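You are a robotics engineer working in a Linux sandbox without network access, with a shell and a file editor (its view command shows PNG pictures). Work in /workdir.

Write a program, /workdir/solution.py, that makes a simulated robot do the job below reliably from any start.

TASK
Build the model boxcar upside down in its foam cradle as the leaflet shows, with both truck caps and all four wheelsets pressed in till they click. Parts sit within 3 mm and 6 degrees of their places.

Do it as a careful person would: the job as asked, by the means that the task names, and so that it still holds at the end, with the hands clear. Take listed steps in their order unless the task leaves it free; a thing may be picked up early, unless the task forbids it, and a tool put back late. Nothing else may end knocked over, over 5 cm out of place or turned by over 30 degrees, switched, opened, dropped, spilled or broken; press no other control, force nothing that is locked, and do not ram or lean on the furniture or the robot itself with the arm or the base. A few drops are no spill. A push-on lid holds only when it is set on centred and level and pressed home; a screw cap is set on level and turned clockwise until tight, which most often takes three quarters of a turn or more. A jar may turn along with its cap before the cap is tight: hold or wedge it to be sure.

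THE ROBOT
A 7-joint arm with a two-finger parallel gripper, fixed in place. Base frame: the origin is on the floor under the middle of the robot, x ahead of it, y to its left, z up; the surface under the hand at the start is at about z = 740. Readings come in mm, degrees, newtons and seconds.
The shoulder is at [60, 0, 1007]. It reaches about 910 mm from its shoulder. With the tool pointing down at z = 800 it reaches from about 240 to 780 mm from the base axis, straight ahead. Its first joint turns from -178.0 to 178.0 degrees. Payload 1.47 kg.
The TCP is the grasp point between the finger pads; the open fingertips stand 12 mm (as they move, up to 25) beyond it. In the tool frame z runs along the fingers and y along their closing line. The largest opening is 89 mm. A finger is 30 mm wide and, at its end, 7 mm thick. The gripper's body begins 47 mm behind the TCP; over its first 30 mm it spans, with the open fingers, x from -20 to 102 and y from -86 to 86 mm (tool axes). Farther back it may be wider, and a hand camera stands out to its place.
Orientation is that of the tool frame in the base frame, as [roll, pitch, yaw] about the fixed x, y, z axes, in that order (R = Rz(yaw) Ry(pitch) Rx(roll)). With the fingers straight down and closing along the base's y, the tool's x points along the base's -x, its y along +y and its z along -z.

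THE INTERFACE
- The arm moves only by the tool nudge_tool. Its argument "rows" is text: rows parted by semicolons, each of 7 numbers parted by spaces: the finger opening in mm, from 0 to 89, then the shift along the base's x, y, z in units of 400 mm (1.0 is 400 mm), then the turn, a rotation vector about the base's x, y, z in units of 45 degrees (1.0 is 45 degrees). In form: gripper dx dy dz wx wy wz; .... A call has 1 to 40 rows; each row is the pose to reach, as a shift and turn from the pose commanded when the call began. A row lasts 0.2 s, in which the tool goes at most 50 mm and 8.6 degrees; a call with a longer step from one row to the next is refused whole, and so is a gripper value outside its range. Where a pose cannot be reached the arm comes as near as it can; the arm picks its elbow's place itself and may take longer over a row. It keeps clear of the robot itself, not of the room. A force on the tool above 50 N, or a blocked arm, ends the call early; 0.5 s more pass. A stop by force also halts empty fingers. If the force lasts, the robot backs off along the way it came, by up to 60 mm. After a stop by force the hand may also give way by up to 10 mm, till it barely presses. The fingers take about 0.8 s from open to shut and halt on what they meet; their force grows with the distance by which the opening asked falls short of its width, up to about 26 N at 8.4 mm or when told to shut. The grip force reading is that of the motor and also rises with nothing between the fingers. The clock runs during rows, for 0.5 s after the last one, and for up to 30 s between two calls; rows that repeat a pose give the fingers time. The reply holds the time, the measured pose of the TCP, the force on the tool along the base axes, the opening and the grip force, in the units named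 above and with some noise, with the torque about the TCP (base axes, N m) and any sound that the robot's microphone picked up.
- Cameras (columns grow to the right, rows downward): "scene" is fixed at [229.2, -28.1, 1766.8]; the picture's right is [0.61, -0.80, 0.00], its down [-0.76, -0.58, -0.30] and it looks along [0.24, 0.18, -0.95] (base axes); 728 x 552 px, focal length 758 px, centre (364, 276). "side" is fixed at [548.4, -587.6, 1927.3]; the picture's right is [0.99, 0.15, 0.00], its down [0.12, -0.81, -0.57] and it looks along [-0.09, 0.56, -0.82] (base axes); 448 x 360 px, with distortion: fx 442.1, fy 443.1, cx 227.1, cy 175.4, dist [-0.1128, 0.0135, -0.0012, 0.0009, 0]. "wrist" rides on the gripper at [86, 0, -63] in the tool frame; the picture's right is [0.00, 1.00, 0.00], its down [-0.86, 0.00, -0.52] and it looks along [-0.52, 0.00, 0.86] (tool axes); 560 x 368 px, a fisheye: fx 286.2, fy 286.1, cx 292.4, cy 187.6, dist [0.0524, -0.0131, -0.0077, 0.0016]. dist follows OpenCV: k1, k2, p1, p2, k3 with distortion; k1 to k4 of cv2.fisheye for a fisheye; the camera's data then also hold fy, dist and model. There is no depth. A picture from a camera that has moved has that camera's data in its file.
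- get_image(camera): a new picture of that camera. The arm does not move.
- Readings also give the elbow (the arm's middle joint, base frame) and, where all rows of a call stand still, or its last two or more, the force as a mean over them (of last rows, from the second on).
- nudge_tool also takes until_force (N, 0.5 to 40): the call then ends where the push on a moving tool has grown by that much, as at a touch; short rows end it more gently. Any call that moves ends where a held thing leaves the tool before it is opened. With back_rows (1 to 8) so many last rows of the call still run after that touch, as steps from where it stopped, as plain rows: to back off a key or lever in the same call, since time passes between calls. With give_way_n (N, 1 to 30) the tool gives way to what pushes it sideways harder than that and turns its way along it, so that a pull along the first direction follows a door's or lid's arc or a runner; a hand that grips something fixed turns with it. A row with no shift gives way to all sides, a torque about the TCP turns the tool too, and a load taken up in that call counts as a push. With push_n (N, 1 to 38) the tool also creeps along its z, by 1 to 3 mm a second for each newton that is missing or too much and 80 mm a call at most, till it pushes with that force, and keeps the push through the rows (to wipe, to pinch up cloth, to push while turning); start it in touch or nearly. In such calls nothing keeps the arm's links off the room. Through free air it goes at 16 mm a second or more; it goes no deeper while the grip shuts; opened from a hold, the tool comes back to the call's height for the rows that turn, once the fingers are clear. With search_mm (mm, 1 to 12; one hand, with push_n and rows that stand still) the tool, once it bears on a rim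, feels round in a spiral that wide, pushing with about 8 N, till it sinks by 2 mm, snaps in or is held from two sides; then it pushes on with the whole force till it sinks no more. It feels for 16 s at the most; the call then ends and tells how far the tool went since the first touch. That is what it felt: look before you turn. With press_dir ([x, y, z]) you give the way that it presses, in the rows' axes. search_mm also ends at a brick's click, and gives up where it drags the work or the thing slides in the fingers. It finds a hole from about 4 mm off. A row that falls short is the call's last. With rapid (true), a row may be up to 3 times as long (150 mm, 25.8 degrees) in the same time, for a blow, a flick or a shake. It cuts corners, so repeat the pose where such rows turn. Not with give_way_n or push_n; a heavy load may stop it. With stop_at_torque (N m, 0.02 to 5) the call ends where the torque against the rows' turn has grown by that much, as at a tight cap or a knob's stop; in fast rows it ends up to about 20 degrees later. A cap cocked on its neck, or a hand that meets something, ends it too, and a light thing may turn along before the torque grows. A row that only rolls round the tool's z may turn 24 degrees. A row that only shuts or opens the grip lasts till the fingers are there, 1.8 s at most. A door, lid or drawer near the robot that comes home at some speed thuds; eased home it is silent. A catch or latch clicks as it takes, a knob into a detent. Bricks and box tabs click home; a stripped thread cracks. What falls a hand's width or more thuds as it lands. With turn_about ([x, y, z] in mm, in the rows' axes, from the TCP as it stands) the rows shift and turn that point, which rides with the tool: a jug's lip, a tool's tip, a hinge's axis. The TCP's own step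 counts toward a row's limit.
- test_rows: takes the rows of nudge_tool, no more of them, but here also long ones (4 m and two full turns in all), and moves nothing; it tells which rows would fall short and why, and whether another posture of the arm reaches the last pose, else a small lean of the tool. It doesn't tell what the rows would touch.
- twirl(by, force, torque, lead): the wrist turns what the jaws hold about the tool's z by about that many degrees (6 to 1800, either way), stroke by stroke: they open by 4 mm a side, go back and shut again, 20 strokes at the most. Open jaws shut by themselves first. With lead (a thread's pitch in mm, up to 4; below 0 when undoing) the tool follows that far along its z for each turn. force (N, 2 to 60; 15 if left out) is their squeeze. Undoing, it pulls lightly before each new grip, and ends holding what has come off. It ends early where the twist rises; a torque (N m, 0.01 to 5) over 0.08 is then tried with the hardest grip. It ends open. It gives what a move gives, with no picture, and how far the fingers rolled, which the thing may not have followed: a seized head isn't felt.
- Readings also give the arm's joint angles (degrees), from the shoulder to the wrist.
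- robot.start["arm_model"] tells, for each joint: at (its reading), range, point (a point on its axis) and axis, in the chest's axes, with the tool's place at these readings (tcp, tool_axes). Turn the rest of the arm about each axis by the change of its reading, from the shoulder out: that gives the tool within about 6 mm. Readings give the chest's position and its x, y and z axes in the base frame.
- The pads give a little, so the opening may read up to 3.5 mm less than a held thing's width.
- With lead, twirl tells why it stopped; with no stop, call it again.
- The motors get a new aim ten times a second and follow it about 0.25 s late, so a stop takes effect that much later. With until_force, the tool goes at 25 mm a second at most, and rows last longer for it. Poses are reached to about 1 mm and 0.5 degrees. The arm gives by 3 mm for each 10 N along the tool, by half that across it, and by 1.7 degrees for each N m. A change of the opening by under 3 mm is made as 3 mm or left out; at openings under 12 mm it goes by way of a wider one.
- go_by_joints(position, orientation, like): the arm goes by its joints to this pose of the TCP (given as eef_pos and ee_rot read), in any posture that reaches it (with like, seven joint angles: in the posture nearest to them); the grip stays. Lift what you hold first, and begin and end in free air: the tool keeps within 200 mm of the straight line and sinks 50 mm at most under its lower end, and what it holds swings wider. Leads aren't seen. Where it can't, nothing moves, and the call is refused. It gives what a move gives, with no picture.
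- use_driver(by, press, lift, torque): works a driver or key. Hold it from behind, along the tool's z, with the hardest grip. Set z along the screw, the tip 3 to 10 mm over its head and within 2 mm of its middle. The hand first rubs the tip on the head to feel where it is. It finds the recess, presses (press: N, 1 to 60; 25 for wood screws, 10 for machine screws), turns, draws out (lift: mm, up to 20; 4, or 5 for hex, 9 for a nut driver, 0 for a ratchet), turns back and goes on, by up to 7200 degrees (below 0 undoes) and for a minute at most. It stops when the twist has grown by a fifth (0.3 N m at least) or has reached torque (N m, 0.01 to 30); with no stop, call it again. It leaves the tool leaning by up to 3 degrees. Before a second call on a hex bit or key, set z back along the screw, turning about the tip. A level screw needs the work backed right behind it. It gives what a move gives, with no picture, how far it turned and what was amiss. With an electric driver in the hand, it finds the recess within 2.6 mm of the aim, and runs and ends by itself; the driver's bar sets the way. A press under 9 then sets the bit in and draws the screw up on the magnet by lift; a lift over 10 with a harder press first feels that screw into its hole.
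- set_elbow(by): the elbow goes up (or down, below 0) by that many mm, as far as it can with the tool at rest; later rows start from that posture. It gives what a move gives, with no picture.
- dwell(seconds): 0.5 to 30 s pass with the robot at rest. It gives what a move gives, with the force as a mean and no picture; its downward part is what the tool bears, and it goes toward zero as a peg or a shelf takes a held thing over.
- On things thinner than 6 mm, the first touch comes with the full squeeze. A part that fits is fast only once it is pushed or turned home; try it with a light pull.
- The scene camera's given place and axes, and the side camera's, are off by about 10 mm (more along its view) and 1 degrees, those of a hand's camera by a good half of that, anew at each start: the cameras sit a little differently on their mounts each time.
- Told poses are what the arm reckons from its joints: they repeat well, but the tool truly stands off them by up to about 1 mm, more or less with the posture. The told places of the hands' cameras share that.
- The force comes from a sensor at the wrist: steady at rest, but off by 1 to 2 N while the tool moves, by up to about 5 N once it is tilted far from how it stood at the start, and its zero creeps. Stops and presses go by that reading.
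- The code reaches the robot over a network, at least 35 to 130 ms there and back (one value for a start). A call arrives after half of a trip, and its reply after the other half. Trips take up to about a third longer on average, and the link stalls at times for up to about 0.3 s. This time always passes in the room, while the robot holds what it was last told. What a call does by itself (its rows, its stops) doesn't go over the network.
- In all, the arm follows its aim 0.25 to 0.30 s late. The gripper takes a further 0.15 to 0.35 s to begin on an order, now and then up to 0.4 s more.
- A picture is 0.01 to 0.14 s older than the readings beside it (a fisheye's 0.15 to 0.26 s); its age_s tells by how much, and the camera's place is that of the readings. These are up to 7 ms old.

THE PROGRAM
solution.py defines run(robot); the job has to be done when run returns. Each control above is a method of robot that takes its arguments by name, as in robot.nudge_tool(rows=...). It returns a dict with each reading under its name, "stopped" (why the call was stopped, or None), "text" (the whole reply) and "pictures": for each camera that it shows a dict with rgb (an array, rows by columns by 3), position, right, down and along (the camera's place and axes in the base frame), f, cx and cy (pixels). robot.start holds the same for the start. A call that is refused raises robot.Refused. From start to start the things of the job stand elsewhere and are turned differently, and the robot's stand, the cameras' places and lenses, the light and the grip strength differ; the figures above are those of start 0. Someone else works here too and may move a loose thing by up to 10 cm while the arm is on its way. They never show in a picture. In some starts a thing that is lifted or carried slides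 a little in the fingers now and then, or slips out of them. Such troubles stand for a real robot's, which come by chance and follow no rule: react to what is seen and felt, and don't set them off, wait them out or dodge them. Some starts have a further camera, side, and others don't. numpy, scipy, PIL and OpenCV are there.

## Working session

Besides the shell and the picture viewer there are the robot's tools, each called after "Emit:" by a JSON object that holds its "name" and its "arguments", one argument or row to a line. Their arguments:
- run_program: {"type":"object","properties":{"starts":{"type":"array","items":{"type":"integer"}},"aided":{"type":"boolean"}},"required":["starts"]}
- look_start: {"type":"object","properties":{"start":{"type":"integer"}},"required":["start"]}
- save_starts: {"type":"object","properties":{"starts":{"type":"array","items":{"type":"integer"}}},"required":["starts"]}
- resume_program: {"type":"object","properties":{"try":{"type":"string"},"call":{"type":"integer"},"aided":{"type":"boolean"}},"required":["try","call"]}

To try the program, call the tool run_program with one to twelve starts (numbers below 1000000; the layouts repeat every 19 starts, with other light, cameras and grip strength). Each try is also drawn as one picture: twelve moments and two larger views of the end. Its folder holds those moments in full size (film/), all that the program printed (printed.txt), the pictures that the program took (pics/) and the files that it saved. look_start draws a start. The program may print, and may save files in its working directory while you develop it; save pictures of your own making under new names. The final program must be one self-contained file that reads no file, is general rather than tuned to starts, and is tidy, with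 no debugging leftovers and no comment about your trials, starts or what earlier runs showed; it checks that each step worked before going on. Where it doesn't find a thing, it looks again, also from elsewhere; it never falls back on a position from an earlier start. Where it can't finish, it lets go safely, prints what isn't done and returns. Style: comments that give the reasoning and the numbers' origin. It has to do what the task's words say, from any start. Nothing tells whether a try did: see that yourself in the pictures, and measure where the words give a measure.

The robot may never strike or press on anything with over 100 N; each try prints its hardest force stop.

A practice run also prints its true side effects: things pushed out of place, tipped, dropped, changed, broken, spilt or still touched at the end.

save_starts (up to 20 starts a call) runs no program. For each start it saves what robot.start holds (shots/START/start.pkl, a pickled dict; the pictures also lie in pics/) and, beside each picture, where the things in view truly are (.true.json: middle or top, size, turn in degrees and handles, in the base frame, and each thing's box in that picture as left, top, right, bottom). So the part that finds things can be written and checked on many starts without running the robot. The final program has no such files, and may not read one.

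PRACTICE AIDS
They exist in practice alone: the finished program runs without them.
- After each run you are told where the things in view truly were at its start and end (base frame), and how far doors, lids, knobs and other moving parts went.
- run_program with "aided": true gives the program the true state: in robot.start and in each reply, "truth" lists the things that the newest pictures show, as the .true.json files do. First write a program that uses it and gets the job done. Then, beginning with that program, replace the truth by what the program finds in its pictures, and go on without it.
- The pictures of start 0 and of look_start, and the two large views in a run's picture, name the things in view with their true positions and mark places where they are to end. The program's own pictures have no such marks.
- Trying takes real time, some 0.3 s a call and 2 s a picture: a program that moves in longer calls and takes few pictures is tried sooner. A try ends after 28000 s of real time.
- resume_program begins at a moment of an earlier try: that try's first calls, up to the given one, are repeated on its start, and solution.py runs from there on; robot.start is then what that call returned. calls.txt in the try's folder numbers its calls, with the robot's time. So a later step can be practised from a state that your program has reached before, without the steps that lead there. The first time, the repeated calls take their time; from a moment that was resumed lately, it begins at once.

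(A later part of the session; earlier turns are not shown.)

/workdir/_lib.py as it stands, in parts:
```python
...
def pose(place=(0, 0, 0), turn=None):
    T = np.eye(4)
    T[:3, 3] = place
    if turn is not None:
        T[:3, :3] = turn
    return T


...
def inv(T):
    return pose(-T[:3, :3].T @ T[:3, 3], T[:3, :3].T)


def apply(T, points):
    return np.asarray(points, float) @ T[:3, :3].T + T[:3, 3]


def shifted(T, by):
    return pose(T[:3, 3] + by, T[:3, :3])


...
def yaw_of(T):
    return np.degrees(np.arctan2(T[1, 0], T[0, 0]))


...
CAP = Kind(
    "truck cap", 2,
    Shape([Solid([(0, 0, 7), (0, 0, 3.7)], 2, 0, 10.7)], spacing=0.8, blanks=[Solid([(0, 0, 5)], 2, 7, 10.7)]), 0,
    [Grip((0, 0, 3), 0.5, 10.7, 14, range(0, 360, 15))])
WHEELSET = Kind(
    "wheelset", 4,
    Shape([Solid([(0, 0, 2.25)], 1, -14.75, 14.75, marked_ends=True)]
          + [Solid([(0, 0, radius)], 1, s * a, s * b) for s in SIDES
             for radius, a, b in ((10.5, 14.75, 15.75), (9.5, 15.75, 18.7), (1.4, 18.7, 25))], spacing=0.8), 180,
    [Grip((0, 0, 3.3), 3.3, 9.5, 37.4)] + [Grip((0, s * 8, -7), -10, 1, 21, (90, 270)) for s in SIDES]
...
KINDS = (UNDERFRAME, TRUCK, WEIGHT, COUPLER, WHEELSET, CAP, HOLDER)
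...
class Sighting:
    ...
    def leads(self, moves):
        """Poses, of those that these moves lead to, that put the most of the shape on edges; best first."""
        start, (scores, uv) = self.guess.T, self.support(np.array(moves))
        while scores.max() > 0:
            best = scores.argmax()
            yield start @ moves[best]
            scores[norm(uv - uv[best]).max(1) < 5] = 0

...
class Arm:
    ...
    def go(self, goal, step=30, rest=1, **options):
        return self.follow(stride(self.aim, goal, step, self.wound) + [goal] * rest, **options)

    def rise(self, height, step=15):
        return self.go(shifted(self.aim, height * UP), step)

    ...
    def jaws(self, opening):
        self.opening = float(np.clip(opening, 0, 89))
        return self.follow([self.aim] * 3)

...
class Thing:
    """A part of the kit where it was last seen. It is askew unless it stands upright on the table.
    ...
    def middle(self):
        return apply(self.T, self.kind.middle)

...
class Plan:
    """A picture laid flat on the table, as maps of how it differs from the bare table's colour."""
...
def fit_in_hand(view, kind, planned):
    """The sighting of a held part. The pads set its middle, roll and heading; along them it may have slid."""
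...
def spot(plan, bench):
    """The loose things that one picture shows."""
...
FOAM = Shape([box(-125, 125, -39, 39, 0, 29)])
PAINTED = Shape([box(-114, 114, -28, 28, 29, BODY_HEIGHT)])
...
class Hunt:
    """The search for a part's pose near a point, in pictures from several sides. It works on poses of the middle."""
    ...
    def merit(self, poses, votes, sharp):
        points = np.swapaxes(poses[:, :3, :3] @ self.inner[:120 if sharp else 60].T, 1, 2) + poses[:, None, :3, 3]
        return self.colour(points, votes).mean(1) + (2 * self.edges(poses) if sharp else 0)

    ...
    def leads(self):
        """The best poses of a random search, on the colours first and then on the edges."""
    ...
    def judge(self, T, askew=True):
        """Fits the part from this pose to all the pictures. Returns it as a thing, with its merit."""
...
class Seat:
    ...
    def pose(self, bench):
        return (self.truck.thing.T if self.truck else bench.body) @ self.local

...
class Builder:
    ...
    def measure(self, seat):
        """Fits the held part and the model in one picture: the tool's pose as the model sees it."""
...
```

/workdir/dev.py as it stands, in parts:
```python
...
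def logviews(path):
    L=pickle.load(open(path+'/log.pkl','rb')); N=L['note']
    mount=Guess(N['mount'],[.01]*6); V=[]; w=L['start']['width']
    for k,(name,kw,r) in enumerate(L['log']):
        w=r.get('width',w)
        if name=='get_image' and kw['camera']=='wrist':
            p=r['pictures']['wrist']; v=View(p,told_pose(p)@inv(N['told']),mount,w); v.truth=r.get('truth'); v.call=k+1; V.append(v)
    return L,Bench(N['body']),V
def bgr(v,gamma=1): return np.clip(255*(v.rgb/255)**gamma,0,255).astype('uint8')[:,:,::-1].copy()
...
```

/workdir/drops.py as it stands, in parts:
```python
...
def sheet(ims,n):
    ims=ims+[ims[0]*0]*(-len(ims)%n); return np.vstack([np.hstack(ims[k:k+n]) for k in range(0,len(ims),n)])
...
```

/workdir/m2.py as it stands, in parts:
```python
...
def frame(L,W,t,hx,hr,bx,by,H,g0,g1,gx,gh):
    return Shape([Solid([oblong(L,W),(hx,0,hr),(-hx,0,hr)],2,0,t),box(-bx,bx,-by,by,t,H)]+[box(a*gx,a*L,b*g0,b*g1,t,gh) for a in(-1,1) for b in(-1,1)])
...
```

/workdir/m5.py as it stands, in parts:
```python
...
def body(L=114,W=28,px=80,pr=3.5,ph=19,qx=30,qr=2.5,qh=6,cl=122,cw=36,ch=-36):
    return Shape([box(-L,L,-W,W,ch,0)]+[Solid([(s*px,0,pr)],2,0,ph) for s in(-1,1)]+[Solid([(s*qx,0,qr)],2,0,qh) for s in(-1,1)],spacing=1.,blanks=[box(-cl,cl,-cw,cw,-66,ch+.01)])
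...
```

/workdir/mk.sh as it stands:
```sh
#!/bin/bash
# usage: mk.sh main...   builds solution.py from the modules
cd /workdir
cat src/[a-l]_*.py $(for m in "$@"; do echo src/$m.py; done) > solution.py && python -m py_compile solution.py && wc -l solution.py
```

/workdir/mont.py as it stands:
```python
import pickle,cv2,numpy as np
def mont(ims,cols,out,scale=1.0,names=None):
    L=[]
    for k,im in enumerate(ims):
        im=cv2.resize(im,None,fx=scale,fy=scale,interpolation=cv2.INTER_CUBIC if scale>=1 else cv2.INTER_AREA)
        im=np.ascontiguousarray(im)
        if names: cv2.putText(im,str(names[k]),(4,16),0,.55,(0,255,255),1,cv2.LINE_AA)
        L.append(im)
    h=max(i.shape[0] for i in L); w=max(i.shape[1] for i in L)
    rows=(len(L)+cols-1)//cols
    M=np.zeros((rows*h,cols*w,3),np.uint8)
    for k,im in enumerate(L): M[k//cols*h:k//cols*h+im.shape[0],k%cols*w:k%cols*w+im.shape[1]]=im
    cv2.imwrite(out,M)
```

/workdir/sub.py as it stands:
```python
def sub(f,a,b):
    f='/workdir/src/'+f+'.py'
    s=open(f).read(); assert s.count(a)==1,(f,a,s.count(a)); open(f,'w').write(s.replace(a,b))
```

```bash
cd /workdir; python - <<'E'
from dev import *
from drops import sheet
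ims=[]
for run,lo,hi in (('039_start345',408,421),('039_start348',675,691),('039_start349',512,525)):
    L,b,V=logviews('runs/'+run); vs=[v for v in V if lo<=v.call<=hi][-3:] if run!='039_start348' else [v for v in V if lo<=v.call<=687][-3:]
    for v in vs:
        im=bgr(v,.7); cv2.putText(im,run[-3:]+' '+str(v.call),(3,22),0,.8,(0,0,255),2); ims.append(cv2.resize(im,None,fx=.9,fy=.9,interpolation=cv2.INTER_AREA))
cv2.imwrite('v/a.png',sheet(ims,3))
E
awk '$1>=596 && $1<=622' runs/039_start349/dev.txt | cut -c1-150 | head -5;  awk '$1>=620 && $1<=640' runs/039_start345/dev.txt | cut -c1-150 | head -8
```

```text
596 search wheelset [13.79 45.6 ] [0.64]
600 final slack [-0.4   0.71  0.02 -0.03] body 0.94 truck [(-1.2, 0.73)]
604 approach wheelset w37.4 turn 0 tilt 0 slide -5 skew 0 moved [-0.69 -0.14 -0.    0.43  0.02 -0.89] agree 0.77 True
607 down False -0.28
608 shut 36.6 37.4
621 search wheelset [-150.07  -28.21] [0.8]
625 final slack [ 1.    1.42  0.02 -0.  ] body 0.85 truck [(-4.7, 0.79)]
630 square 0.0 48.0
635 final slack [ 0.85  0.6  -0.22 -0.16] body 0.85 truck [(0.3, 0.71)]
639 approach wheelset w37.4 turn 180 tilt 0 slide 0 skew 0 moved [ 0.99  0.37  0.01  1.63 -0.   -0.25] agree 0.76 True
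```

View /workdir/v/a.png

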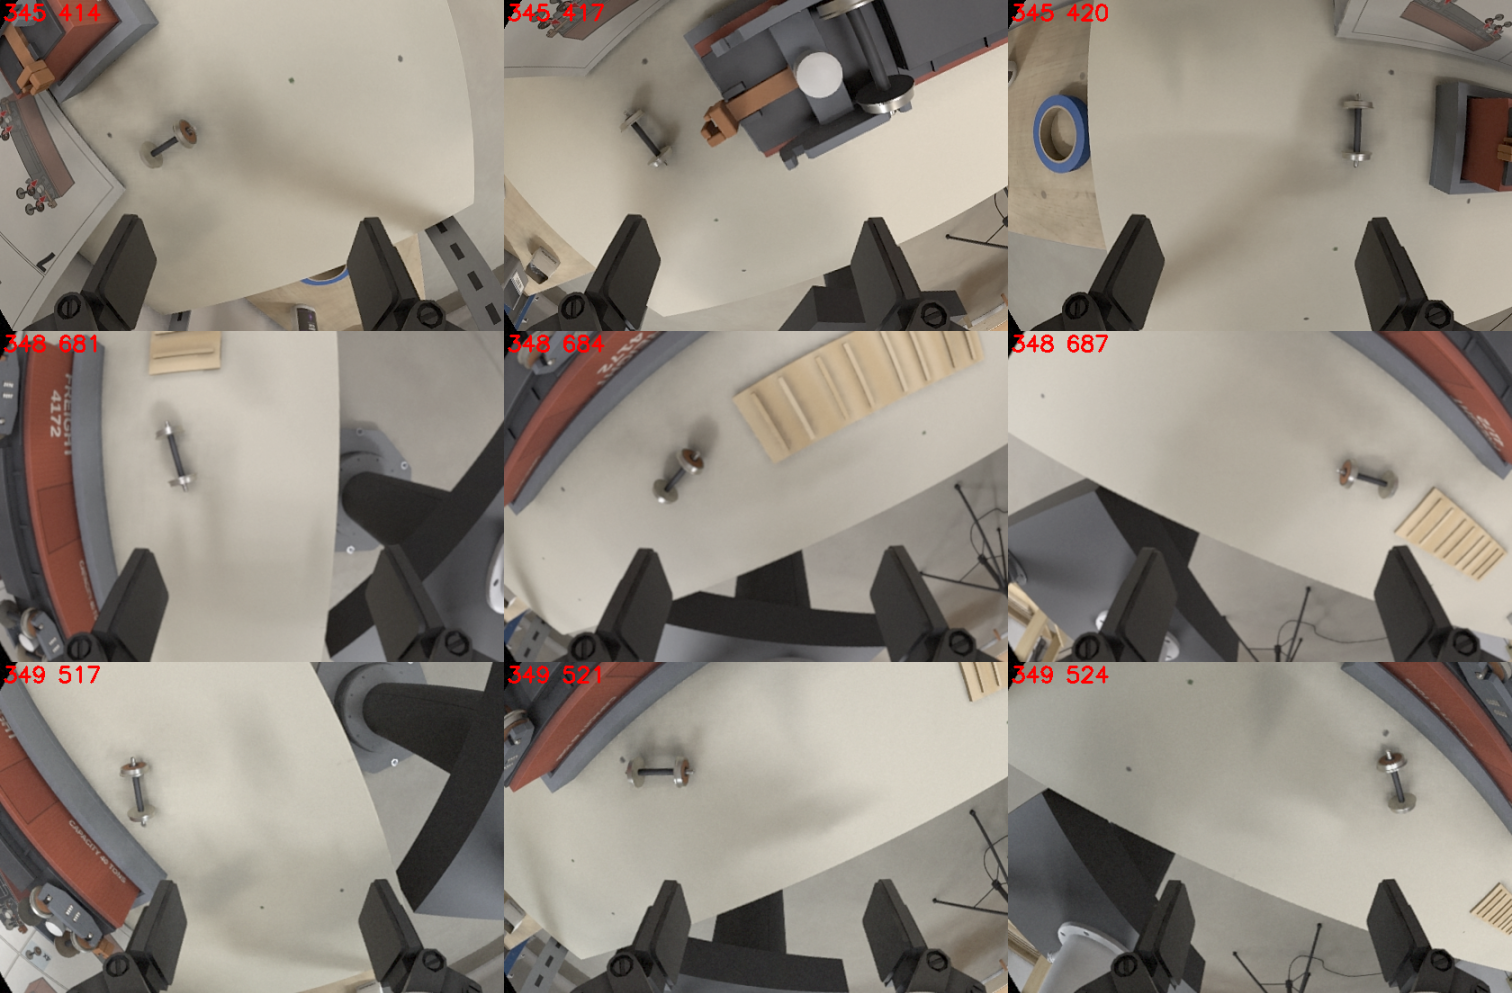

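```bash
cd /workdir; cat > t_345.py <<'E'
from dev import *
import _lib,time
_lib.dbg=lambda *a:None
K={k.name:k for k in KINDS}
for run,call in (('039_start345',420),('039_start348',687),('039_start349',524),('038_start334',435)):
    L,b,V=logviews('runs/'+run); N=L['note']; b.leaflet=N['leaflet']; F=inv(b.frame)
    c,kn,point,expected,T,nv,th=[h for h in N['hunts'] if h[0]==call][0]
    b.things=[Thing(K[n],T_,s,f) for n,T_,s,f in th]
    vs=[v for v in V if v.call<=call][-nv:]
    print(run,'expected',apply(F,point).round(),round(yaw_of(F@expected)))
    for v in vs:
        ts=[t for t in spot(Plan(v,b),b) if t.kind is WHEELSET]
        print('  spot',[(apply(F,t.middle()).round(1),round(yaw_of(F@t.T)),round(t.score,2)) for t in ts])
        if ts: true=ts[0].T
    h=Hunt(WHEELSET,point,vs,b); t=h.judge(true@pose(WHEELSET.middle),askew=False)
    print('  judged',apply(F,t.middle()).round(1),round(t.merit,2),round(t.score,2),'colour',h.merit((t.T@pose(WHEELSET.middle))[None],h.votes,False),'full',h.full)
    P=h.leads(); print('  leads',[apply(F,p[:3,3]).round() for p in P[:4]], h.merit(P[:4],h.votes,True),'true',h.merit((t.T@pose(WHEELSET.middle))[None],h.votes,True))
E
python t_345.py; grep -n "def evidence" -A12 src/d_fit.py; grep -n "def agreement" -A10 src/d_fit.py
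```

```text
039_start345 expected [-180.    1.   10.] -180
  spot [(array([-193.8,    2.6,   10.5]), 1, np.float64(0.79)), (array([-193.8,    2.3,   10.5]), 0, np.float64(0.61))]
  spot [(array([-193.7,    1.4,   10.5]), 0, np.float64(0.73))]
  spot [(array([-192.7,    1.4,   10.5]), 1, np.float64(0.79))]
  judged [-193.2    1.4   11.3] 0.14 0.72 colour [-0.33] full 670.122978464947
  leads [array([-99.,  28.,  26.]), array([-99.,  29.,  27.]), array([-98.,  29.,  24.]), array([-100.,   29.,   28.])] [0.58 0.57 0.56 0.55] true [0.18]
039_start348 expected [ 30. -89.  10.] -76
  spot [(array([  33.1, -103.7,   10.5]), 104, np.float64(0.72))]
  spot []
  spot [(array([  34.1, -104.4,   10.5]), 104, np.float64(0.75))]
  judged [  33.4 -104.3   11.2] 0.09 0.68 colour [-0.34] full 667.9298690943846
  leads [array([ 66., -14.,  44.]), array([ 64., -15.,  44.]), array([ 64., -16.,  45.]), array([ 59., -16.,  46.])] [0.9  0.89 0.89 0.89] true [0.24]
039_start349 expected [-60. -89.  10.] 57
  spot [(array([-52.5, -76.8,  10.5]), 57, np.float64(0.77))]
  spot [(array([-51.9, -77.4,  10.5]), 57, np.float64(0.77)), (array([-49. , -79.2,  10.5]), 57, np.float64(0.43))]
  spot [(array([-51.1, -77.2,  10.5]), 58, np.float64(0.8)), (array([-52.6, -77. ,  10.5]), 61, np.float64(0.42))]
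  judged [-51.7 -77.3  10.9] 0.24 0.74 colour [0.07] full 671.1074721780523
  leads [array([-52., -12.,  30.]), array([-52., -12.,  30.]), array([-52., -13.,  31.]), array([-51., -13.,  31.])] [0.79 0.8  0.78 0.78] true [0.59]
038_start334 expected [378.  65.  11.] 4
  spot [(array([376.4,  83.5,  10.5]), 17, np.float64(0.77)), (array([376.4,  83.4,  10.5]), 17, np.float64(0.7))]
  spot [(array([377.2,  83.2,  10.5]), 17, np.float64(0.78)), (array([377.2,  83.1,  10.5]), 17, np.float64(0.75))]
  spot [(array([378.1,  82.8,  10.5]), 17, np.float64(0.75)), (array([195.9, -73.3,  11.5]), 90, np.float64(0.27))]
  judged [377.3  82.7  11. ] 0.13 0.66 colour [-0.18] full 668.5797894006159
  leads [array([378.,  83.,   9.]), array([378.,  83.,  10.]), array([377.,  83.,   9.]), array([378.,  82.,   9.])] [0.58 0.56 0.57 0.57] true [0.36]
186:    def evidence(self):
187-        """A vote for each edge point that lies on an edge of its own direction, and some off for the others."""
188-        self.match(1.5)
189-        aligned = sharpness(sample(self.view.tensor, self.targets), self.normals, 4)
190-        return self.share @ (self.strength * aligned * np.exp(-self.gaps**2) - 0.25)
191-
192-    def agreement(self):
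193-        """The share of the outline that lies within about a pixel of an edge in the picture."""
194-        self.match(1.5)
195-        votes = self.share * self.outer
196-        return (votes * self.strength * np.exp(-self.gaps**2 / 2)).sum() / max(votes.sum(), 8.0)
197-
198-
192:    def agreement(self):
193-        """The share of the outline that lies within about a pixel of an edge in the picture."""
194-        self.match(1.5)
195-        votes = self.share * self.outer
196-        return (votes * self.strength * np.exp(-self.gaps**2 / 2)).sum() / max(votes.sum(), 8.0)
197-
198-
199-def fit(sightings, guesses, reaches=(5, 3, 2, 1.5, 1.5)):
200-    """Moves the guesses till the shapes lie on their edges: Gauss-Newton with a shrinking search."""
201-    at = {g: slice(6 * k, 6 * k + 6) for k, g in enumerate(guesses)}
202-    for reach in reaches:
```

```bash
cd /workdir; cat src/y8.py; grep -h "LOST" runs/0[23]*_start*/dev.txt | grep -c . ; grep -H "LOST wheelset" runs/03[0-9]_start*/dev.txt | cut -c6-90 | tr '\n' ';'; sed -n 95,186p src/d_fit.py
```

```text
# dev: injects slips while carrying, and upsets parts on purpose
def HOOK(b):
    arm, pilot, picker = b.arm, b.pilot, b.picker
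    rng = np.random.default_rng(int(abs(arm.robot.start['eef_pos'][0]) * 10))
    follow, take, done = arm.follow, picker.take, []
    def slipping(rows, **kw):
        if pilot.held and not kw and len(rows) > 6 and norm((rows[-1] - arm.aim)[:3, 3]) > 40 and picker.grasp.fits and arm.opening == 0 and done.count(pilot.held.kind) < 1 + (pilot.held.kind is WHEELSET) and rng.random() < 0.3:
            done.append(pilot.held.kind)
            i = int(rng.uniform(0.15, 1) * len(rows))
            if i > 4: follow(rows[:i - 4])
            some = rows[max(0, i - 4):i + 3]
            text = arm.rows(some[:-4]) if len(some) > 4 else ''
            arm.opening = min(89, arm.width + 14)
            text = '; '.join(x for x in (text, arm.rows(some[-4:] + [some[-1]] * 2)) if x)
            arm.note(arm.robot.nudge_tool(rows=text)); arm.aim = arm.tool; arm.rise(25); arm.jaws(0)
            return False
        return follow(rows, **kw)
    upset = [(CAP, 90), (COUPLER, 180), (TRUCK, 180), (CAP, 180), (COUPLER, 90), (TRUCK, 90), (WEIGHT, 90)]
    kind, lean = upset[rng.integers(len(upset))]; todo = [1]
    def upsetting(thing, grasps):
        if thing.kind is kind and todo and take(thing, grasps):
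            todo.clear(); print('UPSET', kind.name, lean)
            tool, _ = next(picker.spots()); pilot.travel(shifted(tool, 60 * UP))
            h = yaw_of(pose(turn=np.c_[cross(UP, Posture(tool).outward), -Posture(tool).outward, UP]))
            for turn, tilt in itertools.product((0, 180, 30, 210, -30, 150), (75, 68) if lean == 180 else (62,)):
                if pilot.travel(pose(tool[:3, 3] * [1, 1, 0] + (b.bench.level + (95 if lean == 180 else 45)) * UP, downward(h + turn) @ spin('y', tilt))): break
            arm.jaws(arm.width + 14); arm.go(arm.aim @ flat(z=-30)); arm.jaws(0); picker.holds()
            return False
        return False if thing.kind is kind and todo else take(thing, grasps)
    arm.follow, picker.take = slipping, upsetting
69
031_start223/dev.txt:567 LOST wheelset [ 65.38 -86.67  89.46];033_start309/dev.txt:377 LOST wheelset [  -5.94 -107.85   72.06];033_start310/dev.txt:315 LOST wheelset [ 75.47 -85.58  71.56];036_start311/dev.txt:375 LOST wheelset [  32.82 -155.88   71.86];037_start315/dev.txt:477 LOST wheelset [280.12 -51.84  71.56];037_start323/dev.txt:802 LOST wheelset [ -82.58 -141.54   72.46];037_start323/dev.txt:899 LOST wheelset [249.43 -86.14  71.46];037_start329/dev.txt:324 LOST wheelset [ -57.44 -144.3    72.46];038_start342/dev.txt:486 LOST wheelset [  97.81 -139.84  119.86];039_start343/dev.txt:445 LOST wheelset [197.01 -17.08  68.26];039_start349/dev.txt:537 LOST wheelset [283.33  44.88  68.26];039_start352/dev.txt:418 LOST wheelset [342.17  34.83  60.26];        points = apply(T, rows[:, 0])
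        uv = view.project(points)
        seen = view.framed(uv) & (points[:, 2] > 10)
        screens = [(s.shape, s.in_camera()) for s in self.screens]
        if view.opening is not None:
            screens.append((finger_screen(round(view.opening)), inv(view.mount.T)))
        for shape, S in screens:
            seen[seen] = ~shape.hides(apply(inv(S), points[seen]), inv(S)[:3, 3])
        rows, points, self.uv = rows[seen], points[seen], uv[seen]
        self.points, self.outer, self.index = rows[:, 0], outer[seen], self.index[seen]
        along = view.project(points + 0.1 * rows[:, 1] @ T[:3, :3].T) - self.uv
        outward = view.project(points + 0.1 * (rows[:, 2] + rows[:, 3]) @ T[:3, :3].T) - self.uv
        self.normals = unit(along[:, ::-1] * [1, -1])
        self.normals *= np.where((self.normals * outward).sum(1) < 0, -1, 1)[:, None]
        # Points that crowd on one pixel (far or foreshortened edges) share a single vote.
        self.share = np.minimum(1.0, norm(along) * 10 * self.shape.spacing / 2)
        return self

    def contrast(self, steps):
        """The change of colour per pixel across each edge point, at these distances from it."""
        uv = self.uv[:, None] + self.normals[:, None] * steps[:, None]
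        across = self.normals[:, None] * 0.5
        along = across[..., ::-1] * [2, -2]
        change = sum(sample(self.view.tones, uv + k * along + across)
                     - sample(self.view.tones, uv + k * along - across) for k in (-1, 0, 1))
        return norm(change) / 3

    def match(self, reach):
        """Pairs each edge point with the likeliest edge in the picture within so many pixels."""
        self.outline()
        steps = np.arange(-np.ceil(reach) - 1, np.ceil(reach) + 1.1, 0.5)
        c = self.contrast(steps)
        peaks = (c[:, 1:-1] >= c[:, :-2]) & (c[:, 1:-1] > c[:, 2:])
        k = 1 + np.argmax(peaks * np.sqrt(c[:, 1:-1]) * np.exp(-(steps[1:-1] / reach) ** 2), axis=1)
        i = np.arange(len(k))
        before, peak, after = c[i, k - 1], c[i, k], c[i, k + 1]
        self.gaps = steps[k] + 0.25 * np.clip((after - before) / (2 * peak - before - after + 1e-6), -1, 1)
        self.targets = self.uv + self.normals * self.gaps[:, None]
        # Grain and soft shadows change by up to 3 levels a pixel, true edges by 6 and more.
        self.strength = peaks.any(1) * peak**4 / (peak**4 + 5.0**4)
        self.weights = self.strength * self.share * np.where(self.outer, 1.0, 0.3)

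    def equations(self, scale):
        """The residuals, their robust weights, and their slopes by each guess that they depend on."""
        view, T = self.view, self.in_camera()
        points = apply(T, self.points)
        uv = view.project(points)
        residuals = ((self.targets - uv) * self.normals).sum(1)
        slope = np.stack([((view.project(points + 0.01 * e) - uv) * self.normals).sum(1) * 100
                          for e in np.eye(3)], axis=1)

        def by_twist(frame):
            g = slope @ frame[:3, :3]
            return np.c_[g, np.radians(np.cross(apply(inv(frame), points), g))]

        slopes = {self.guess: by_twist(T), view.mount: -by_twist(np.eye(4))}
        if not self.held:
            slopes[view.slack] = -by_twist(inv(view.mount.T))
        return residuals, self.weights / (1 + (residuals / scale) ** 2) ** 2, slopes

    def support(self, moves):
        """For each move of the guess: how much of the shape then lies on edges, and at which pixels."""
        if not len(self.outline().points):
            return np.zeros(len(moves)), None
        every = len(self.points) // 200 + 1
        points = np.c_[self.points, np.ones(len(self.points))][::every]
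        uv = self.view.project(np.einsum("nij,mj->nmi", (self.in_camera() @ moves)[:, :3], points))
        tensor = cv2.remap(self.view.tensor, uv.astype(np.float32), None, cv2.INTER_LINEAR)
        return every * sharpness(tensor, self.normals[::every], 20) ** 2 @ self.share[::every], uv

    def leads(self, moves):
        """Poses, of those that these moves lead to, that put the most of the shape on edges; best first."""
        start, (scores, uv) = self.guess.T, self.support(np.array(moves))
        while scores.max() > 0:
            best = scores.argmax()
            yield start @ moves[best]
            scores[norm(uv - uv[best]).max(1) < 5] = 0

    def hunt(self, moves, tries=3):
        """Fits the guess from where it is and from the best leads, and keeps the likeliest outcome."""
        guess, start, results = self.guess, self.guess.T, []
        for T in [start, *itertools.islice(self.leads(moves), tries)]:
            guess.T = guess.prior = T
            fit([self], [guess], (3, 2, 1.5))
            results.append((self.evidence() - 2 * min(norm((guess.T - start)[:3, 3]), 2), guess.T))
        guess.T = guess.prior = max(results, key=lambda result: result[0])[1]

    def swivel(self, reach):
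        """Turns the guess about its z to where the shape lies best on the edges."""
        self.guess.T = self.guess.prior = next(self.leads([flat(yaw=yaw) for yaw in range(-reach, reach + 1)]), self.guess.T)

    def evidence(self):
```

```bash
cd /workdir; cat t_stray.py | head -40; python - <<'E'
from sub import sub
sub('i_stray','''    votes = plan.framed * (strange * alike - (1 - alike) * (1 - 0.7 * strange))
''','''    # A wheelset's polished wheels mirror what they lie on, so the usual colour says little against one.
    votes = plan.framed * (strange * alike - (1 - alike) * (1 - 0.7 * strange) * (0.3 if kind is WHEELSET else 1))
''')
sub('i_stray','''        return total / len(votes) - 0.3 * np.clip(self.bench.level - points[..., 2], 0, 5)
''','''        # No point can lie within the table, the cradle or the body.
        x, y, z = np.moveaxis(apply(inv(self.bench.frame), points), -1, 0)
        buried = -z
        for length, width, height in (FOAM.corners.max(0), PAINTED.corners.max(0)):
            buried = np.maximum(buried, np.minimum(np.minimum(length - abs(x), width - abs(y)), height - z) - 1)
        return total / len(votes) - 0.3 * np.clip(buried, 0, 5)
''')
E
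time python t_345.py | grep -v spot
```

```text
from drops import *
import time
D=drops(*sys.argv[3:]); ims=[]; wrong=int(sys.argv[2])
for i in (eval(sys.argv[1]) or range(len(D))):
    d=D[i]; b=d['bench']; t=d['truth']; t0=time.time(); k=d['kind']; c=np.array(t['centre'])
    old=list(b.things); notice(d['views'][0],b); E=None
    for x in b.things[:]:
        if x not in old and norm(x.middle()-c)<20: b.forget(x); E=x.T if x.kind is k else E
    if wrong: k=KINDS[(KINDS.index(k)+1+i%5)%6]; E=None
    h=Hunt(k,c+RANDOM.normal(0,7,3),d['views'][-3:],b); th=h.find(E)
    print(i,k.name[-7:],'%.0fs'%(time.time()-t0),[float(x) for x in h.dev],'askew' if th.askew else 'flat','agree %.2f'%th.score,'err',(th.middle()-t['centre']).round(),'tilt',round(lean_of(th.T)),t['tilt'],'yaw',round(wrap(yaw_of(th.T)-t['yaw'],k.period or 1)),flush=True)
    v=d['views'][-3]; im=draw([Sighting(v,k.shape,Guess(th.T,np.ones(6)))],3,margin=20); im=cv2.resize(im,(200,200),interpolation=cv2.INTER_AREA) if im.size else np.zeros((200,200,3),'uint8'); cv2.putText(im,str(i),(3,18),0,.6,(0,0,255),2); ims.append(im)
cv2.imwrite('v/a%d.png'%wrong,sheet(ims,8))
039_start345 expected [-180.    1.   10.] -180
  judged [-193.2    1.4   11.3] 0.26 0.72 colour [0.07] full 670.122978464947
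  leads [array([-193.,    1.,   11.]), array([-193.,    2.,   10.]), array([-193.,    2.,   11.]), array([-193.,    2.,   10.])] [0.64 0.64 0.63 0.62] true [0.59]
039_start348 expected [ 30. -89.  10.] -76
  judged [  33.4 -104.3   11.2] 0.22 0.68 colour [0.07] full 667.9298690943846
  leads [array([  34., -106.,   11.]), array([ 70., -47.,  38.]), array([ 69., -46.,  38.]), array([ 70., -46.,  37.])] [0.73 0.72 0.72 0.72] true [0.63]
039_start349 expected [-60. -89.  10.] 57
  judged [-51.7 -77.3  10.9] 0.32 0.74 colour [0.32] full 671.1074721780523
  leads [array([-52., -77.,  10.]), array([-51., -77.,  11.]), array([-51., -77.,  11.]), array([-52., -77.,  10.])] [0.88 0.88 0.88 0.87] true [0.86]
038_start334 expected [378.  65.  11.] 4
  judged [377.3  82.7  11. ] 0.23 0.66 colour [0.17] full 668.5797894006159
  leads [array([377.,  83.,  10.]), array([377.,  82.,  10.]), array([378.,  82.,  10.]), array([378.,  83.,  11.])] [0.87 0.87 0.86 0.85] true [0.72]
real	0m45.931s
user	0m44.221s
sys	0m1.609s
```

```bash
cd /workdir; python - <<'E'
from sub import sub
sub('h_find','''def fit_in_hand(view, kind, planned):''','''def fit_in_hand(view, kind, planned, otherwise):''')
sub('h_find','''    # The picture doesn't tell how far away a small part is. A grasp is right to within 2 mm along
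    # the pads, so a part that seems further off than that has slid up or down instead.
    along = (inv(planned) @ guess.T)[0, 3]
    if small and abs(along) > 2.5:
''','''    # The picture doesn't tell how far away a small part is. A grasp is right to within 2.5 mm along the
    # pads, so a part that seems further out has slid down instead. After a miss it is read otherwise.
    along = (inv(planned) @ guess.T)[0, 3]
    if small and abs(along) > 1.2 and (along > 2.5) != otherwise:
''')
sub('k_build','''    def measure(self, seat):''','''    def measure(self, seat, otherwise):''')
sub('k_build','''self.picker.grasp.in_hand)
        self.fit_scene''','''self.picker.grasp.in_hand, otherwise)
        self.fit_scene''')
sub('k_build','''    def line_up(self, seat):''','''    def line_up(self, seat, otherwise):''')
sub('k_build','''seen = self.measure(seat)''','''seen = self.measure(seat, otherwise)''')
sub('k_build','''home = self.line_up(seat)''','''home = self.line_up(seat, attempt % 2 == 1)''')
sub('k_build','''        for force in np.arange(8, 18 if''','''        for force in np.arange(5 if seat.kind is CAP else 8, 18 if''')
E
cat > src/y10.py <<'E'
# dev: drops wheelsets and caps over the model
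def HOOK(b):
    arm, pilot, picker = b.arm, b.pilot, b.picker
    rng = np.random.default_rng(int(abs(arm.robot.start['eef_pos'][0]) * 10))
    line_up, done = b.line_up, []
    def dropping(seat, *a):
        if seat.kind is WHEELSET and seat not in done and len(done) < 3:
            done.append(seat)
            if rng.random() < 0.8:
                arm.go(shifted(arm.aim, b.bench.frame[:3, :3] @ (rng.uniform(-14, 14), rng.uniform(-12, 12), rng.uniform(0, 8))), 10)
                arm.jaws(arm.width + 14); arm.rise(25); arm.jaws(0)
        return line_up(seat, *a)
    b.line_up = dropping
E
./mk.sh y10 z_log; grep -n "fit_in_hand" dev.py t_*.py | head
```

```text
2539 solution.py
t_hand.py:6:    s=fit_in_hand(v,k,nominal); guess=s.guess
```

Emit:
{"name": "run_program", "arguments": {
  "starts": [346,347,350,351]
}}

```text
start 346: the program ran to its end; ended at 1478 s after 745 calls; force stops 0; side effects: none; picture: runs/040_start346/film.png
truly, at the start (base frame, mm): steel weight middle [240.0, 423.0, 744.0], turned -42.0 degrees; underframe middle [375.0, 251.0, 746.0], turned -52.0 degrees; knuckle coupler middle [347.0, 184.0, 745.0], turned 148.0 degrees; truck frame middle [759.0, -90.0, 748.0], turned 43.0 degrees; knuckle coupler middle [362.0, 391.0, 745.0], turned 115.0 degrees; truck frame middle [547.0, -43.0, 748.0], turned -149.0 degrees; truck cap middle [282.0, 462.0, 745.0], turned -96.0 degrees; wheelset middle [509.0, 98.0, 750.0], turned 77.0 degrees; wheelset middle [485.0, 31.0, 750.0], turned 77.0 degrees; truck cap middle [374.0, 487.0, 745.0], turned -47.0 degrees; wheelset middle [716.0, -155.0, 750.0], turned 125.0 degrees; wheelset middle [789.0, 121.0, 750.0], turned -173.0 degrees; hinge middle [218.0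, 693.0, 1101.0], turned -37.0 degrees
truly, at the end (base frame, mm): steel weight middle [530.0, 234.0, 808.0], turned -45.0 degrees; underframe middle [530.0, 233.0, 810.0], turned -45.0 degrees; knuckle coupler middle [460.0, 303.0, 813.0], turned 136.0 degrees; truck frame middle [586.0, 177.0, 819.0], turned -45.0 degrees; knuckle coupler middle [600.0, 164.0, 813.0], turned -46.0 degrees; truck frame middle [474.0, 291.0, 819.0], turned -44.0 degrees; truck cap middle [587.0, 177.0, 822.0], turned -168.0 degrees; wheelset middle [461.0, 303.0, 822.0], turned 136.0 degrees; wheelset middle [487.0, 278.0, 822.0], turned 136.0 degrees; truck cap middle [474.0, 291.0, 822.0], turned -63.0 degrees; wheelset middle [574.0, 190.0, 822.0], turned 135.0 degrees; wheelset middle [599.0, 165.0, 822.0], turned 135.0 degrees; boxcar leaflet middle [630.0, 334.0, 885.0], turned -45.0 degrees; boxcar body middle [530.0, 234.0, 785.0], turned -45.0 degrees; wheelset holder middle [629.0, -21.0, 743.0], turned -45.0 degrees
LOST wheelset 337
LOST wheelset 467
LOST wheelset 580
The boxcar is built.
cpu 338 calls 745 pics 131

start 347: the program ran to its end; ended at 875 s after 466 calls; force stops 0; side effects: none; picture: runs/040_start347/film.png
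truly, at the start (base frame, mm): steel weight middle [597.0, 409.0, 744.0], turned -87.0 degrees; underframe middle [372.0, 210.0, 746.0], turned 78.0 degrees; knuckle coupler middle [425.0, 54.0, 745.0], turned 131.0 degrees; truck frame middle [635.0, -291.0, 748.0], turned 101.0 degrees; knuckle coupler middle [457.0, 135.0, 745.0], turned -121.0 degrees; truck frame middle [534.0, -162.0, 748.0], turned 113.0 degrees; truck cap middle [419.0, 369.0, 745.0], turned -22.0 degrees; wheelset middle [421.0, -154.0, 752.0], turned -102.0 degrees; wheelset middle [368.0, -63.0, 750.0], turned 39.0 degrees; truck cap middle [405.0, 430.0, 745.0], turned 174.0 degrees; wheelset middle [519.0, -283.0, 750.0], turned 98.0 degrees; wheelset middle [668.0, -201.0, 750.0], turned 44.0 degrees; wheelset holder middle [438.0, -157.0, 743.0], turned -89.0 degrees; medium stone pier middle [520.0, -355.0, 782.0], turned -90.0 degrees; stone abutment middle [450.0, -365.0, 770.0], turned -90.0 degrees; tall stone pier middle [590.0, -355.0, 790.0], turned -90.0 degrees
truly, at the end (base frame, mm): steel weight middle [541.0, 91.0, 808.0], turned -90.0 degrees; underframe middle [541.0, 91.0, 810.0], turned 90.0 degrees; knuckle coupler middle [541.0, -8.0, 813.0], turned -89.0 degrees; truck frame middle [541.0, 11.0, 819.0], turned 90.0 degrees; knuckle coupler middle [540.0, 189.0, 813.0], turned 91.0 degrees; truck frame middle [541.0, 171.0, 819.0], turned 88.0 degrees; truck cap middle [541.0, 171.0, 822.0], turned -54.0 degrees; wheelset middle [541.0, 189.0, 822.0], turned -92.0 degrees; wheelset middle [540.0, 153.0, 822.0], turned 88.0 degrees; truck cap middle [541.0, 11.0, 822.0], turned 159.0 degrees; wheelset middle [541.0, 29.0, 822.0], turned 91.0 degrees; wheelset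 middle [541.0, -7.0, 822.0], turned 90.0 degrees; boxcar leaflet middle [664.0, 62.0, 885.0], turned -89.0 degrees; boxcar body middle [541.0, 91.0, 785.0], turned -90.0 degrees; wheelset holder middle [438.0, -157.0, 743.0], turned -89.0 degrees
LOST wheelset 277
LOST wheelset 346
The boxcar is built.
cpu 169 calls 466 pics 81

start 350: the program ran to its end; ended at 1416 s after 742 calls; force stops 0; side effects: none; picture: runs/040_start350/film.png
truly, at the start (base frame, mm): steel weight middle [297.0, 341.0, 744.0], turned -129.0 degrees; underframe middle [326.0, 132.0, 746.0], turned -34.0 degrees; knuckle coupler middle [186.0, 295.0, 745.0], turned 41.0 degrees; truck frame middle [603.0, 83.0, 748.0], turned -61.0 degrees; knuckle coupler middle [361.0, 346.0, 745.0], turned -132.0 degrees; truck frame middle [757.0, 146.0, 748.0], turned -142.0 degrees; truck cap middle [453.0, 137.0, 745.0], turned 109.0 degrees; wheelset middle [626.0, -151.0, 750.0], turned 58.0 degrees; wheelset middle [498.0, 94.0, 750.0], turned -70.0 degrees; truck cap middle [168.0, 344.0, 745.0], turned -175.0 degrees; wheelset middle [723.0, -12.0, 750.0], turned -89.0 degrees; wheelset middle [675.0, -15.0, 751.0], turned 68.0 degrees; boxcar leaflet middle [526.0, 358.0, 885.0], turned -44.0 degrees; boxcar body middle [460.0, 233.0, 785.0], turned -45.0 degrees
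truly, at the end (base frame, mm): steel weight middle [461.0, 233.0, 808.0], turned -45.0 degrees; underframe middle [460.0, 233.0, 810.0], turned -45.0 degrees; knuckle coupler middle [391.0, 303.0, 813.0], turned 135.0 degrees; truck frame middle [403.0, 289.0, 819.0], turned 133.0 degrees; knuckle coupler middle [530.0, 164.0, 813.0], turned -44.0 degrees; truck frame middle [516.0, 177.0, 819.0], turned -45.0 degrees; truck cap middle [517.0, 177.0, 822.0], turned -174.0 degrees; wheelset middle [416.0, 276.0, 822.0], turned 133.0 degrees; wheelset middle [391.0, 302.0, 822.0], turned 133.0 degrees; truck cap middle [403.0, 290.0, 822.0], turned 154.0 degrees; wheelset middle [529.0, 164.0, 822.0], turned 135.0 degrees; wheelset middle [503.0, 189.0, 822.0], turned -45.0 degrees; boxcar leaflet middle [526.0, 358.0, 885.0], turned -44.0 degrees; boxcar body middle [460.0, 233.0, 785.0], turned -45.0 degrees; wheelset holder middle [559.0, -21.0, 743.0], turned -45.0 degrees
LOST wheelset 336
LOST wheelset 459
LOST wheelset 586
The boxcar is built.
cpu 321 calls 742 pics 127

start 351: the program ran to its end; ended at 1199 s after 632 calls; force stops 0; side effects: none; picture: runs/040_start351/film.png
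truly, at the start (base frame, mm): steel weight middle [215.0, 385.0, 744.0], turned 35.0 degrees; underframe middle [351.0, 184.0, 746.0], turned -46.0 degrees; knuckle coupler middle [295.0, 339.0, 745.0], turned 67.0 degrees; truck frame middle [475.0, 50.0, 748.0], turned 149.0 degrees; knuckle coupler middle [247.0, 497.0, 745.0], turned 60.0 degrees; truck frame middle [709.0, 16.0, 748.0], turned -18.0 degrees; truck cap middle [341.0, 598.0, 745.0], turned 36.0 degrees; wheelset middle [601.0, 153.0, 750.0], turned 27.0 degrees; wheelset middle [768.0, 214.0, 750.0], turned -90.0 degrees; truck cap middle [187.0, 580.0, 745.0], turned -123.0 degrees; wheelset middle [455.0, 170.0, 752.0], turned -163.0 degrees; wheelset middle [559.0, -37.0, 750.0], turned 42.0 degrees; wheelset holder middle [518.0, 119.0, 743.0], turned -45.0 degrees; boxcar body middle [460.0, 304.0, 785.0], turned -45.0 degrees; boxcar leaflet middle [554.0, 398.0, 885.0], turned -44.0 degrees; medium stone pier middle [760.0, -25.0, 782.0], turned -45.0 degrees
truly, at the end (base frame, mm): underframe middle [460.0, 305.0, 810.0], turned -45.0 degrees; knuckle coupler middle [390.0, 374.0, 813.0], turned 135.0 degrees; truck frame middle [403.0, 361.0, 819.0], turned 135.0 degrees; knuckle coupler middle [530.0, 235.0, 813.0], turned -45.0 degrees; truck frame middle [516.0, 248.0, 819.0], turned 135.0 degrees; truck cap middle [403.0, 361.0, 822.0], turned 7.0 degrees; wheelset middle [390.0, 374.0, 822.0], turned 135.0 degrees; wheelset middle [529.0, 235.0, 822.0], turned -45.0 degrees; truck cap middle [517.0, 248.0, 822.0], turned -169.0 degrees; wheelset middle [504.0, 261.0, 822.0], turned 135.0 degrees; wheelset middle [416.0, 348.0, 822.0], turned -45.0 degrees; boxcar leaflet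 middle [554.0, 398.0, 885.0], turned -44.0 degrees; boxcar body middle [460.0, 305.0, 785.0], turned -45.0 degrees; wheelset holder middle [517.0, 119.0, 743.0], turned -45.0 degrees
LOST wheelset 337
LOST wheelset 398
LOST wheelset 452
The boxcar is built.
cpu 255 calls 632 pics 106
```

```bash
cd /workdir; for s in 346 350 351 347; do echo == $s; awk '$1>=270' runs/040_start$s/dev.txt | grep -v "measure\|off \[\|final\|things\|search.*\[\]$" | grep -v "down False\|shut\|press\|check" | grep -v "approach.*tilt 0 slide 0 skew 0.*True$" | awk '!($2=="sunk" && $NF<2.2)' | cut -c1-120 | sed 's/wheelset //; s/  */ /g' | head -40; done; grep -h "press truck cap" runs/040_start*/dev.txt | awk '{print $(NF-3), $(NF-2), $NF}' | tr '\n' ';'
```

```text
== 346
337 LOST [-52.88 -0.79 157.66]
365 examine [-46. -18. 68.] -> [-50. 5. 83.] askew 20 [0.38, -0.71] 0.67
368 approach pinch w37 tilt 0 incline 20 cost 17 rel 1
376 set down [ -8.48 -115.62 30.44] lean 0 -> 0 True 2.3 37.2
388 examine [ -30. -119. 10.] -> [ -28. -119. 11.] flat 0 [0.22, 0.22] 0.7
397 examine [ -28. -119. 11.] -> [ -28. -119. 11.] flat 0 [0.24, 0.22] 0.71
406 square 0.0 48.0
467 LOST [-91.14 -1.55 162.86]
489 examine [-96. -20. 68.] -> [-96. -1. 86.] askew 10 [0.35, -0.71] 0.65
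492 approach pinch w50 tilt 0 incline 10 cost 20 rel 1
501 set down [-65.95 -77.67 29.82] lean 0 -> 1 True 1.2 49.6
513 examine [-60. -89. 10.] -> [ -54. -100. 11.] flat 0 [0.27, 0.24] 0.68
522 examine [ -54. -100. 11.] -> [ -54. -100. 11.] flat 0 [0.27, 0.25] 0.69
530 approach w37.4 turn 0 tilt 12 slide 0 skew 0 moved [ 0.28 0.18 0. 0.25 0.01 -0.1 ] agree 0.75 True
580 LOST [ 58.63 10.42 163.06]
602 examine [60. 28. 68.] -> [62. 10. 84.] askew 20 [0.33, -0.69] 0.65
605 approach pinch w21 tilt 18 incline -28 cost 46 rel 2
613 set down [ 85. -90.17 31.21] lean 7 -> 0 True 1.0 20.9
626 examine [ 60. -89. 10.] -> [ 59. -93. 11.] flat 0 [0.32, 0.31] 0.7
634 approach w37.4 turn 0 tilt -12 slide 0 skew 0 moved [ -1.4 -0.27 -0.72 -0. -2.11 -179.93] agree
671 approach w21 turn 270 tilt -12 slide 0 skew -30 moved [0.9 0.79 0.02 0.86 0. 0.42] agree 0.67 True
674 approach w21 turn 270 tilt -12 slide 5 skew -30 moved [-0.09 0.26 0. -0.24 0. -0.4 ] agree 0.71 True
682 set down [250.14 -13.42 28.25] lean 12 -> 0 True -0.1 19.2
736 square 0.0 48.0
== 350
336 LOST [-72.69 0.33 157.46]
366 examine [-66. -11. 68.] -> [-67. 2. 89.] askew 2 [0.36, -0.71] 0.65
369 approach pinch w37 tilt 0 incline -2 cost 4 rel 1
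377 set down [-27.98 -84.09 38.33] lean 0 -> 1 True 0.8 37.2
389 examine [-30. -89. 10.] -> [-30. -90. 11.] flat 0 [0.33, 0.34] 0.73
436 square 0.0 48.0
445 approach w37.4 turn 180 tilt 0 slide 5 skew 0 moved [ 0.93 0.82 -0.35 -1.15 -0.02 -1.03] agree 0.72 True
459 LOST [-105.62 -8.6 161.46]
481 examine [-87. -19. 80.] -> [-92. -1. 85.] askew 33 [0.43, -0.72] 0.71
484 approach pinch w21 tilt 0 incline 0 cost 27 rel 10
492 set down [-175.3 -0.78 42.99] lean 14 -> 0 False -0.0 20.4
504 examine [-180. 1. 10.] -> [-179. 2. 11.] flat 0 [0.28, 0.28] 0.63
513 examine [-179. 2. 11.] -> [-179. 2. 11.] flat 0 [0.27, 0.27] 0.65
541 sunk at the left end 7.47
573 approach w37.4 turn 0 tilt 50 slide 0 skew 0 moved [ 0.45 0.89 -0.01 -0.91 0.01 0.88] agree 0.8 True
586 LOST [ 53.01 -4.09 160.46]
608 examine [51. 8. 68.] -> [50. -8. 79.] askew 5 [0.33, -0.72] 0.62
611 approach pinch w21 tilt 0 incline -30 cost 44 rel 2
619 set down [ 31.84 -89.56 30.33] lean 7 -> 0 False -0.1 20.7
632 examine [ -0. -89. 10.] -> [ 0. -88. 11.] flat 0 [0.3, 0.29] 0.72
642 examine [ 0. -88. 11.] -> [ 0. -88. 11.] flat 0 [0.29, 0.26] 0.7
733 square 0.0 48.0
== 351
272 approach truck cap w14 turn 15 tilt -12 slide 0 skew 0 moved [-1.13 -0.44 -0. 0. 0. -6.01] agree 0.82 True
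275 down True 0.02
282 set down [-324.96 2.41 28.23] lean 12 -> 0 True 1.1 14.0
337 LOST [-68.04 0.48 162.16]
365 examine [-63. -14. 68.] -> [-61. 0. 83.] askew 1 [0.43, -0.71] 0.73
365 adopt at the left end
385 approach w37.4 turn 0 tilt 12 slide 0 skew 0 moved [-0.6 -0.85 0. 0.44 -0.02 -0.82] agree 0.79 True
398 LOST [-91.94 4.85 163.56]
420 examine [-98. 18. 80.] -> [-99. -1. 83.] askew 0 [0.44, -0.71] 0.71
420 adopt at the left end
440 approach w37.4 turn 0 tilt 12 slide 5 skew 0 moved [-2.56 -1.44 1.19 -1.12 -0.02 0.12] agree 0.79 True
452 LOST [ 81.3 -2.01 158.16]
474 examine [67. 20. 81.] -> [69. 0. 90.] askew 0 [0.37, -0.7] 0.65
477 approach pinch w37 tilt 0 incline -0 cost 3 rel 1
485 set down [ 32.16 -92.5 38.34] lean 0 -> 0 True 1.1 36.7
497 examine [ 30. -89. 10.] -> [ 29. -87. 11.] flat 0 [0.28, 0.28] 0.73
506 examine [ 29. -87. 11.] -> [ 29. -87. 11.] flat 0 [0.29, 0.29] 0.75
552 approach w4 turn 180 tilt -24 slide -9 skew 0 moved [ 0.81 -1.14 0.05 -1.11 0. 0.02] agree 0.73 True
560 set down [258.97 18.42 42.51] lean 24 -> 0 True 0.1 4.0
610 square 0.0 47.9
623 square 0.0 48.2
== 347
277 LOST [-60.06 -3.97 161.06]
305 examine [-64. -16. 68.] -> [-62. 1. 82.] askew 1 [0.44, -0.72] 0.7
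305 adopt at the left end
324 square 0.0 48.1
346 LOST [-98.25 3.32 156.46]
368 examine [-116. 32. 31.] -> [-99. 0. 83.] askew 1 [0.52, -0.69] 0.74
368 adopt at the left end
386 approach w37.4 turn 0 tilt 12 slide 0 skew 0 moved [-0.37 -0.35 0.01 -1.46 0.05 0.81] agree 0.78 True
426 approach w37.4 turn 180 tilt -24 slide 0 skew 0 moved [ 1.11 -0.62 -0. -0.6 -0.04 -0.38] agree 0.74 True
2.2 9.5 0.9;2.2 11.0 1.0;1.8 9.5 0.7;2.2 9.5 0.8;1.8 11.0 0.2;1.9 9.5 0.4;2.0 11.0 0.5;2.0 11.0 0.5;
```

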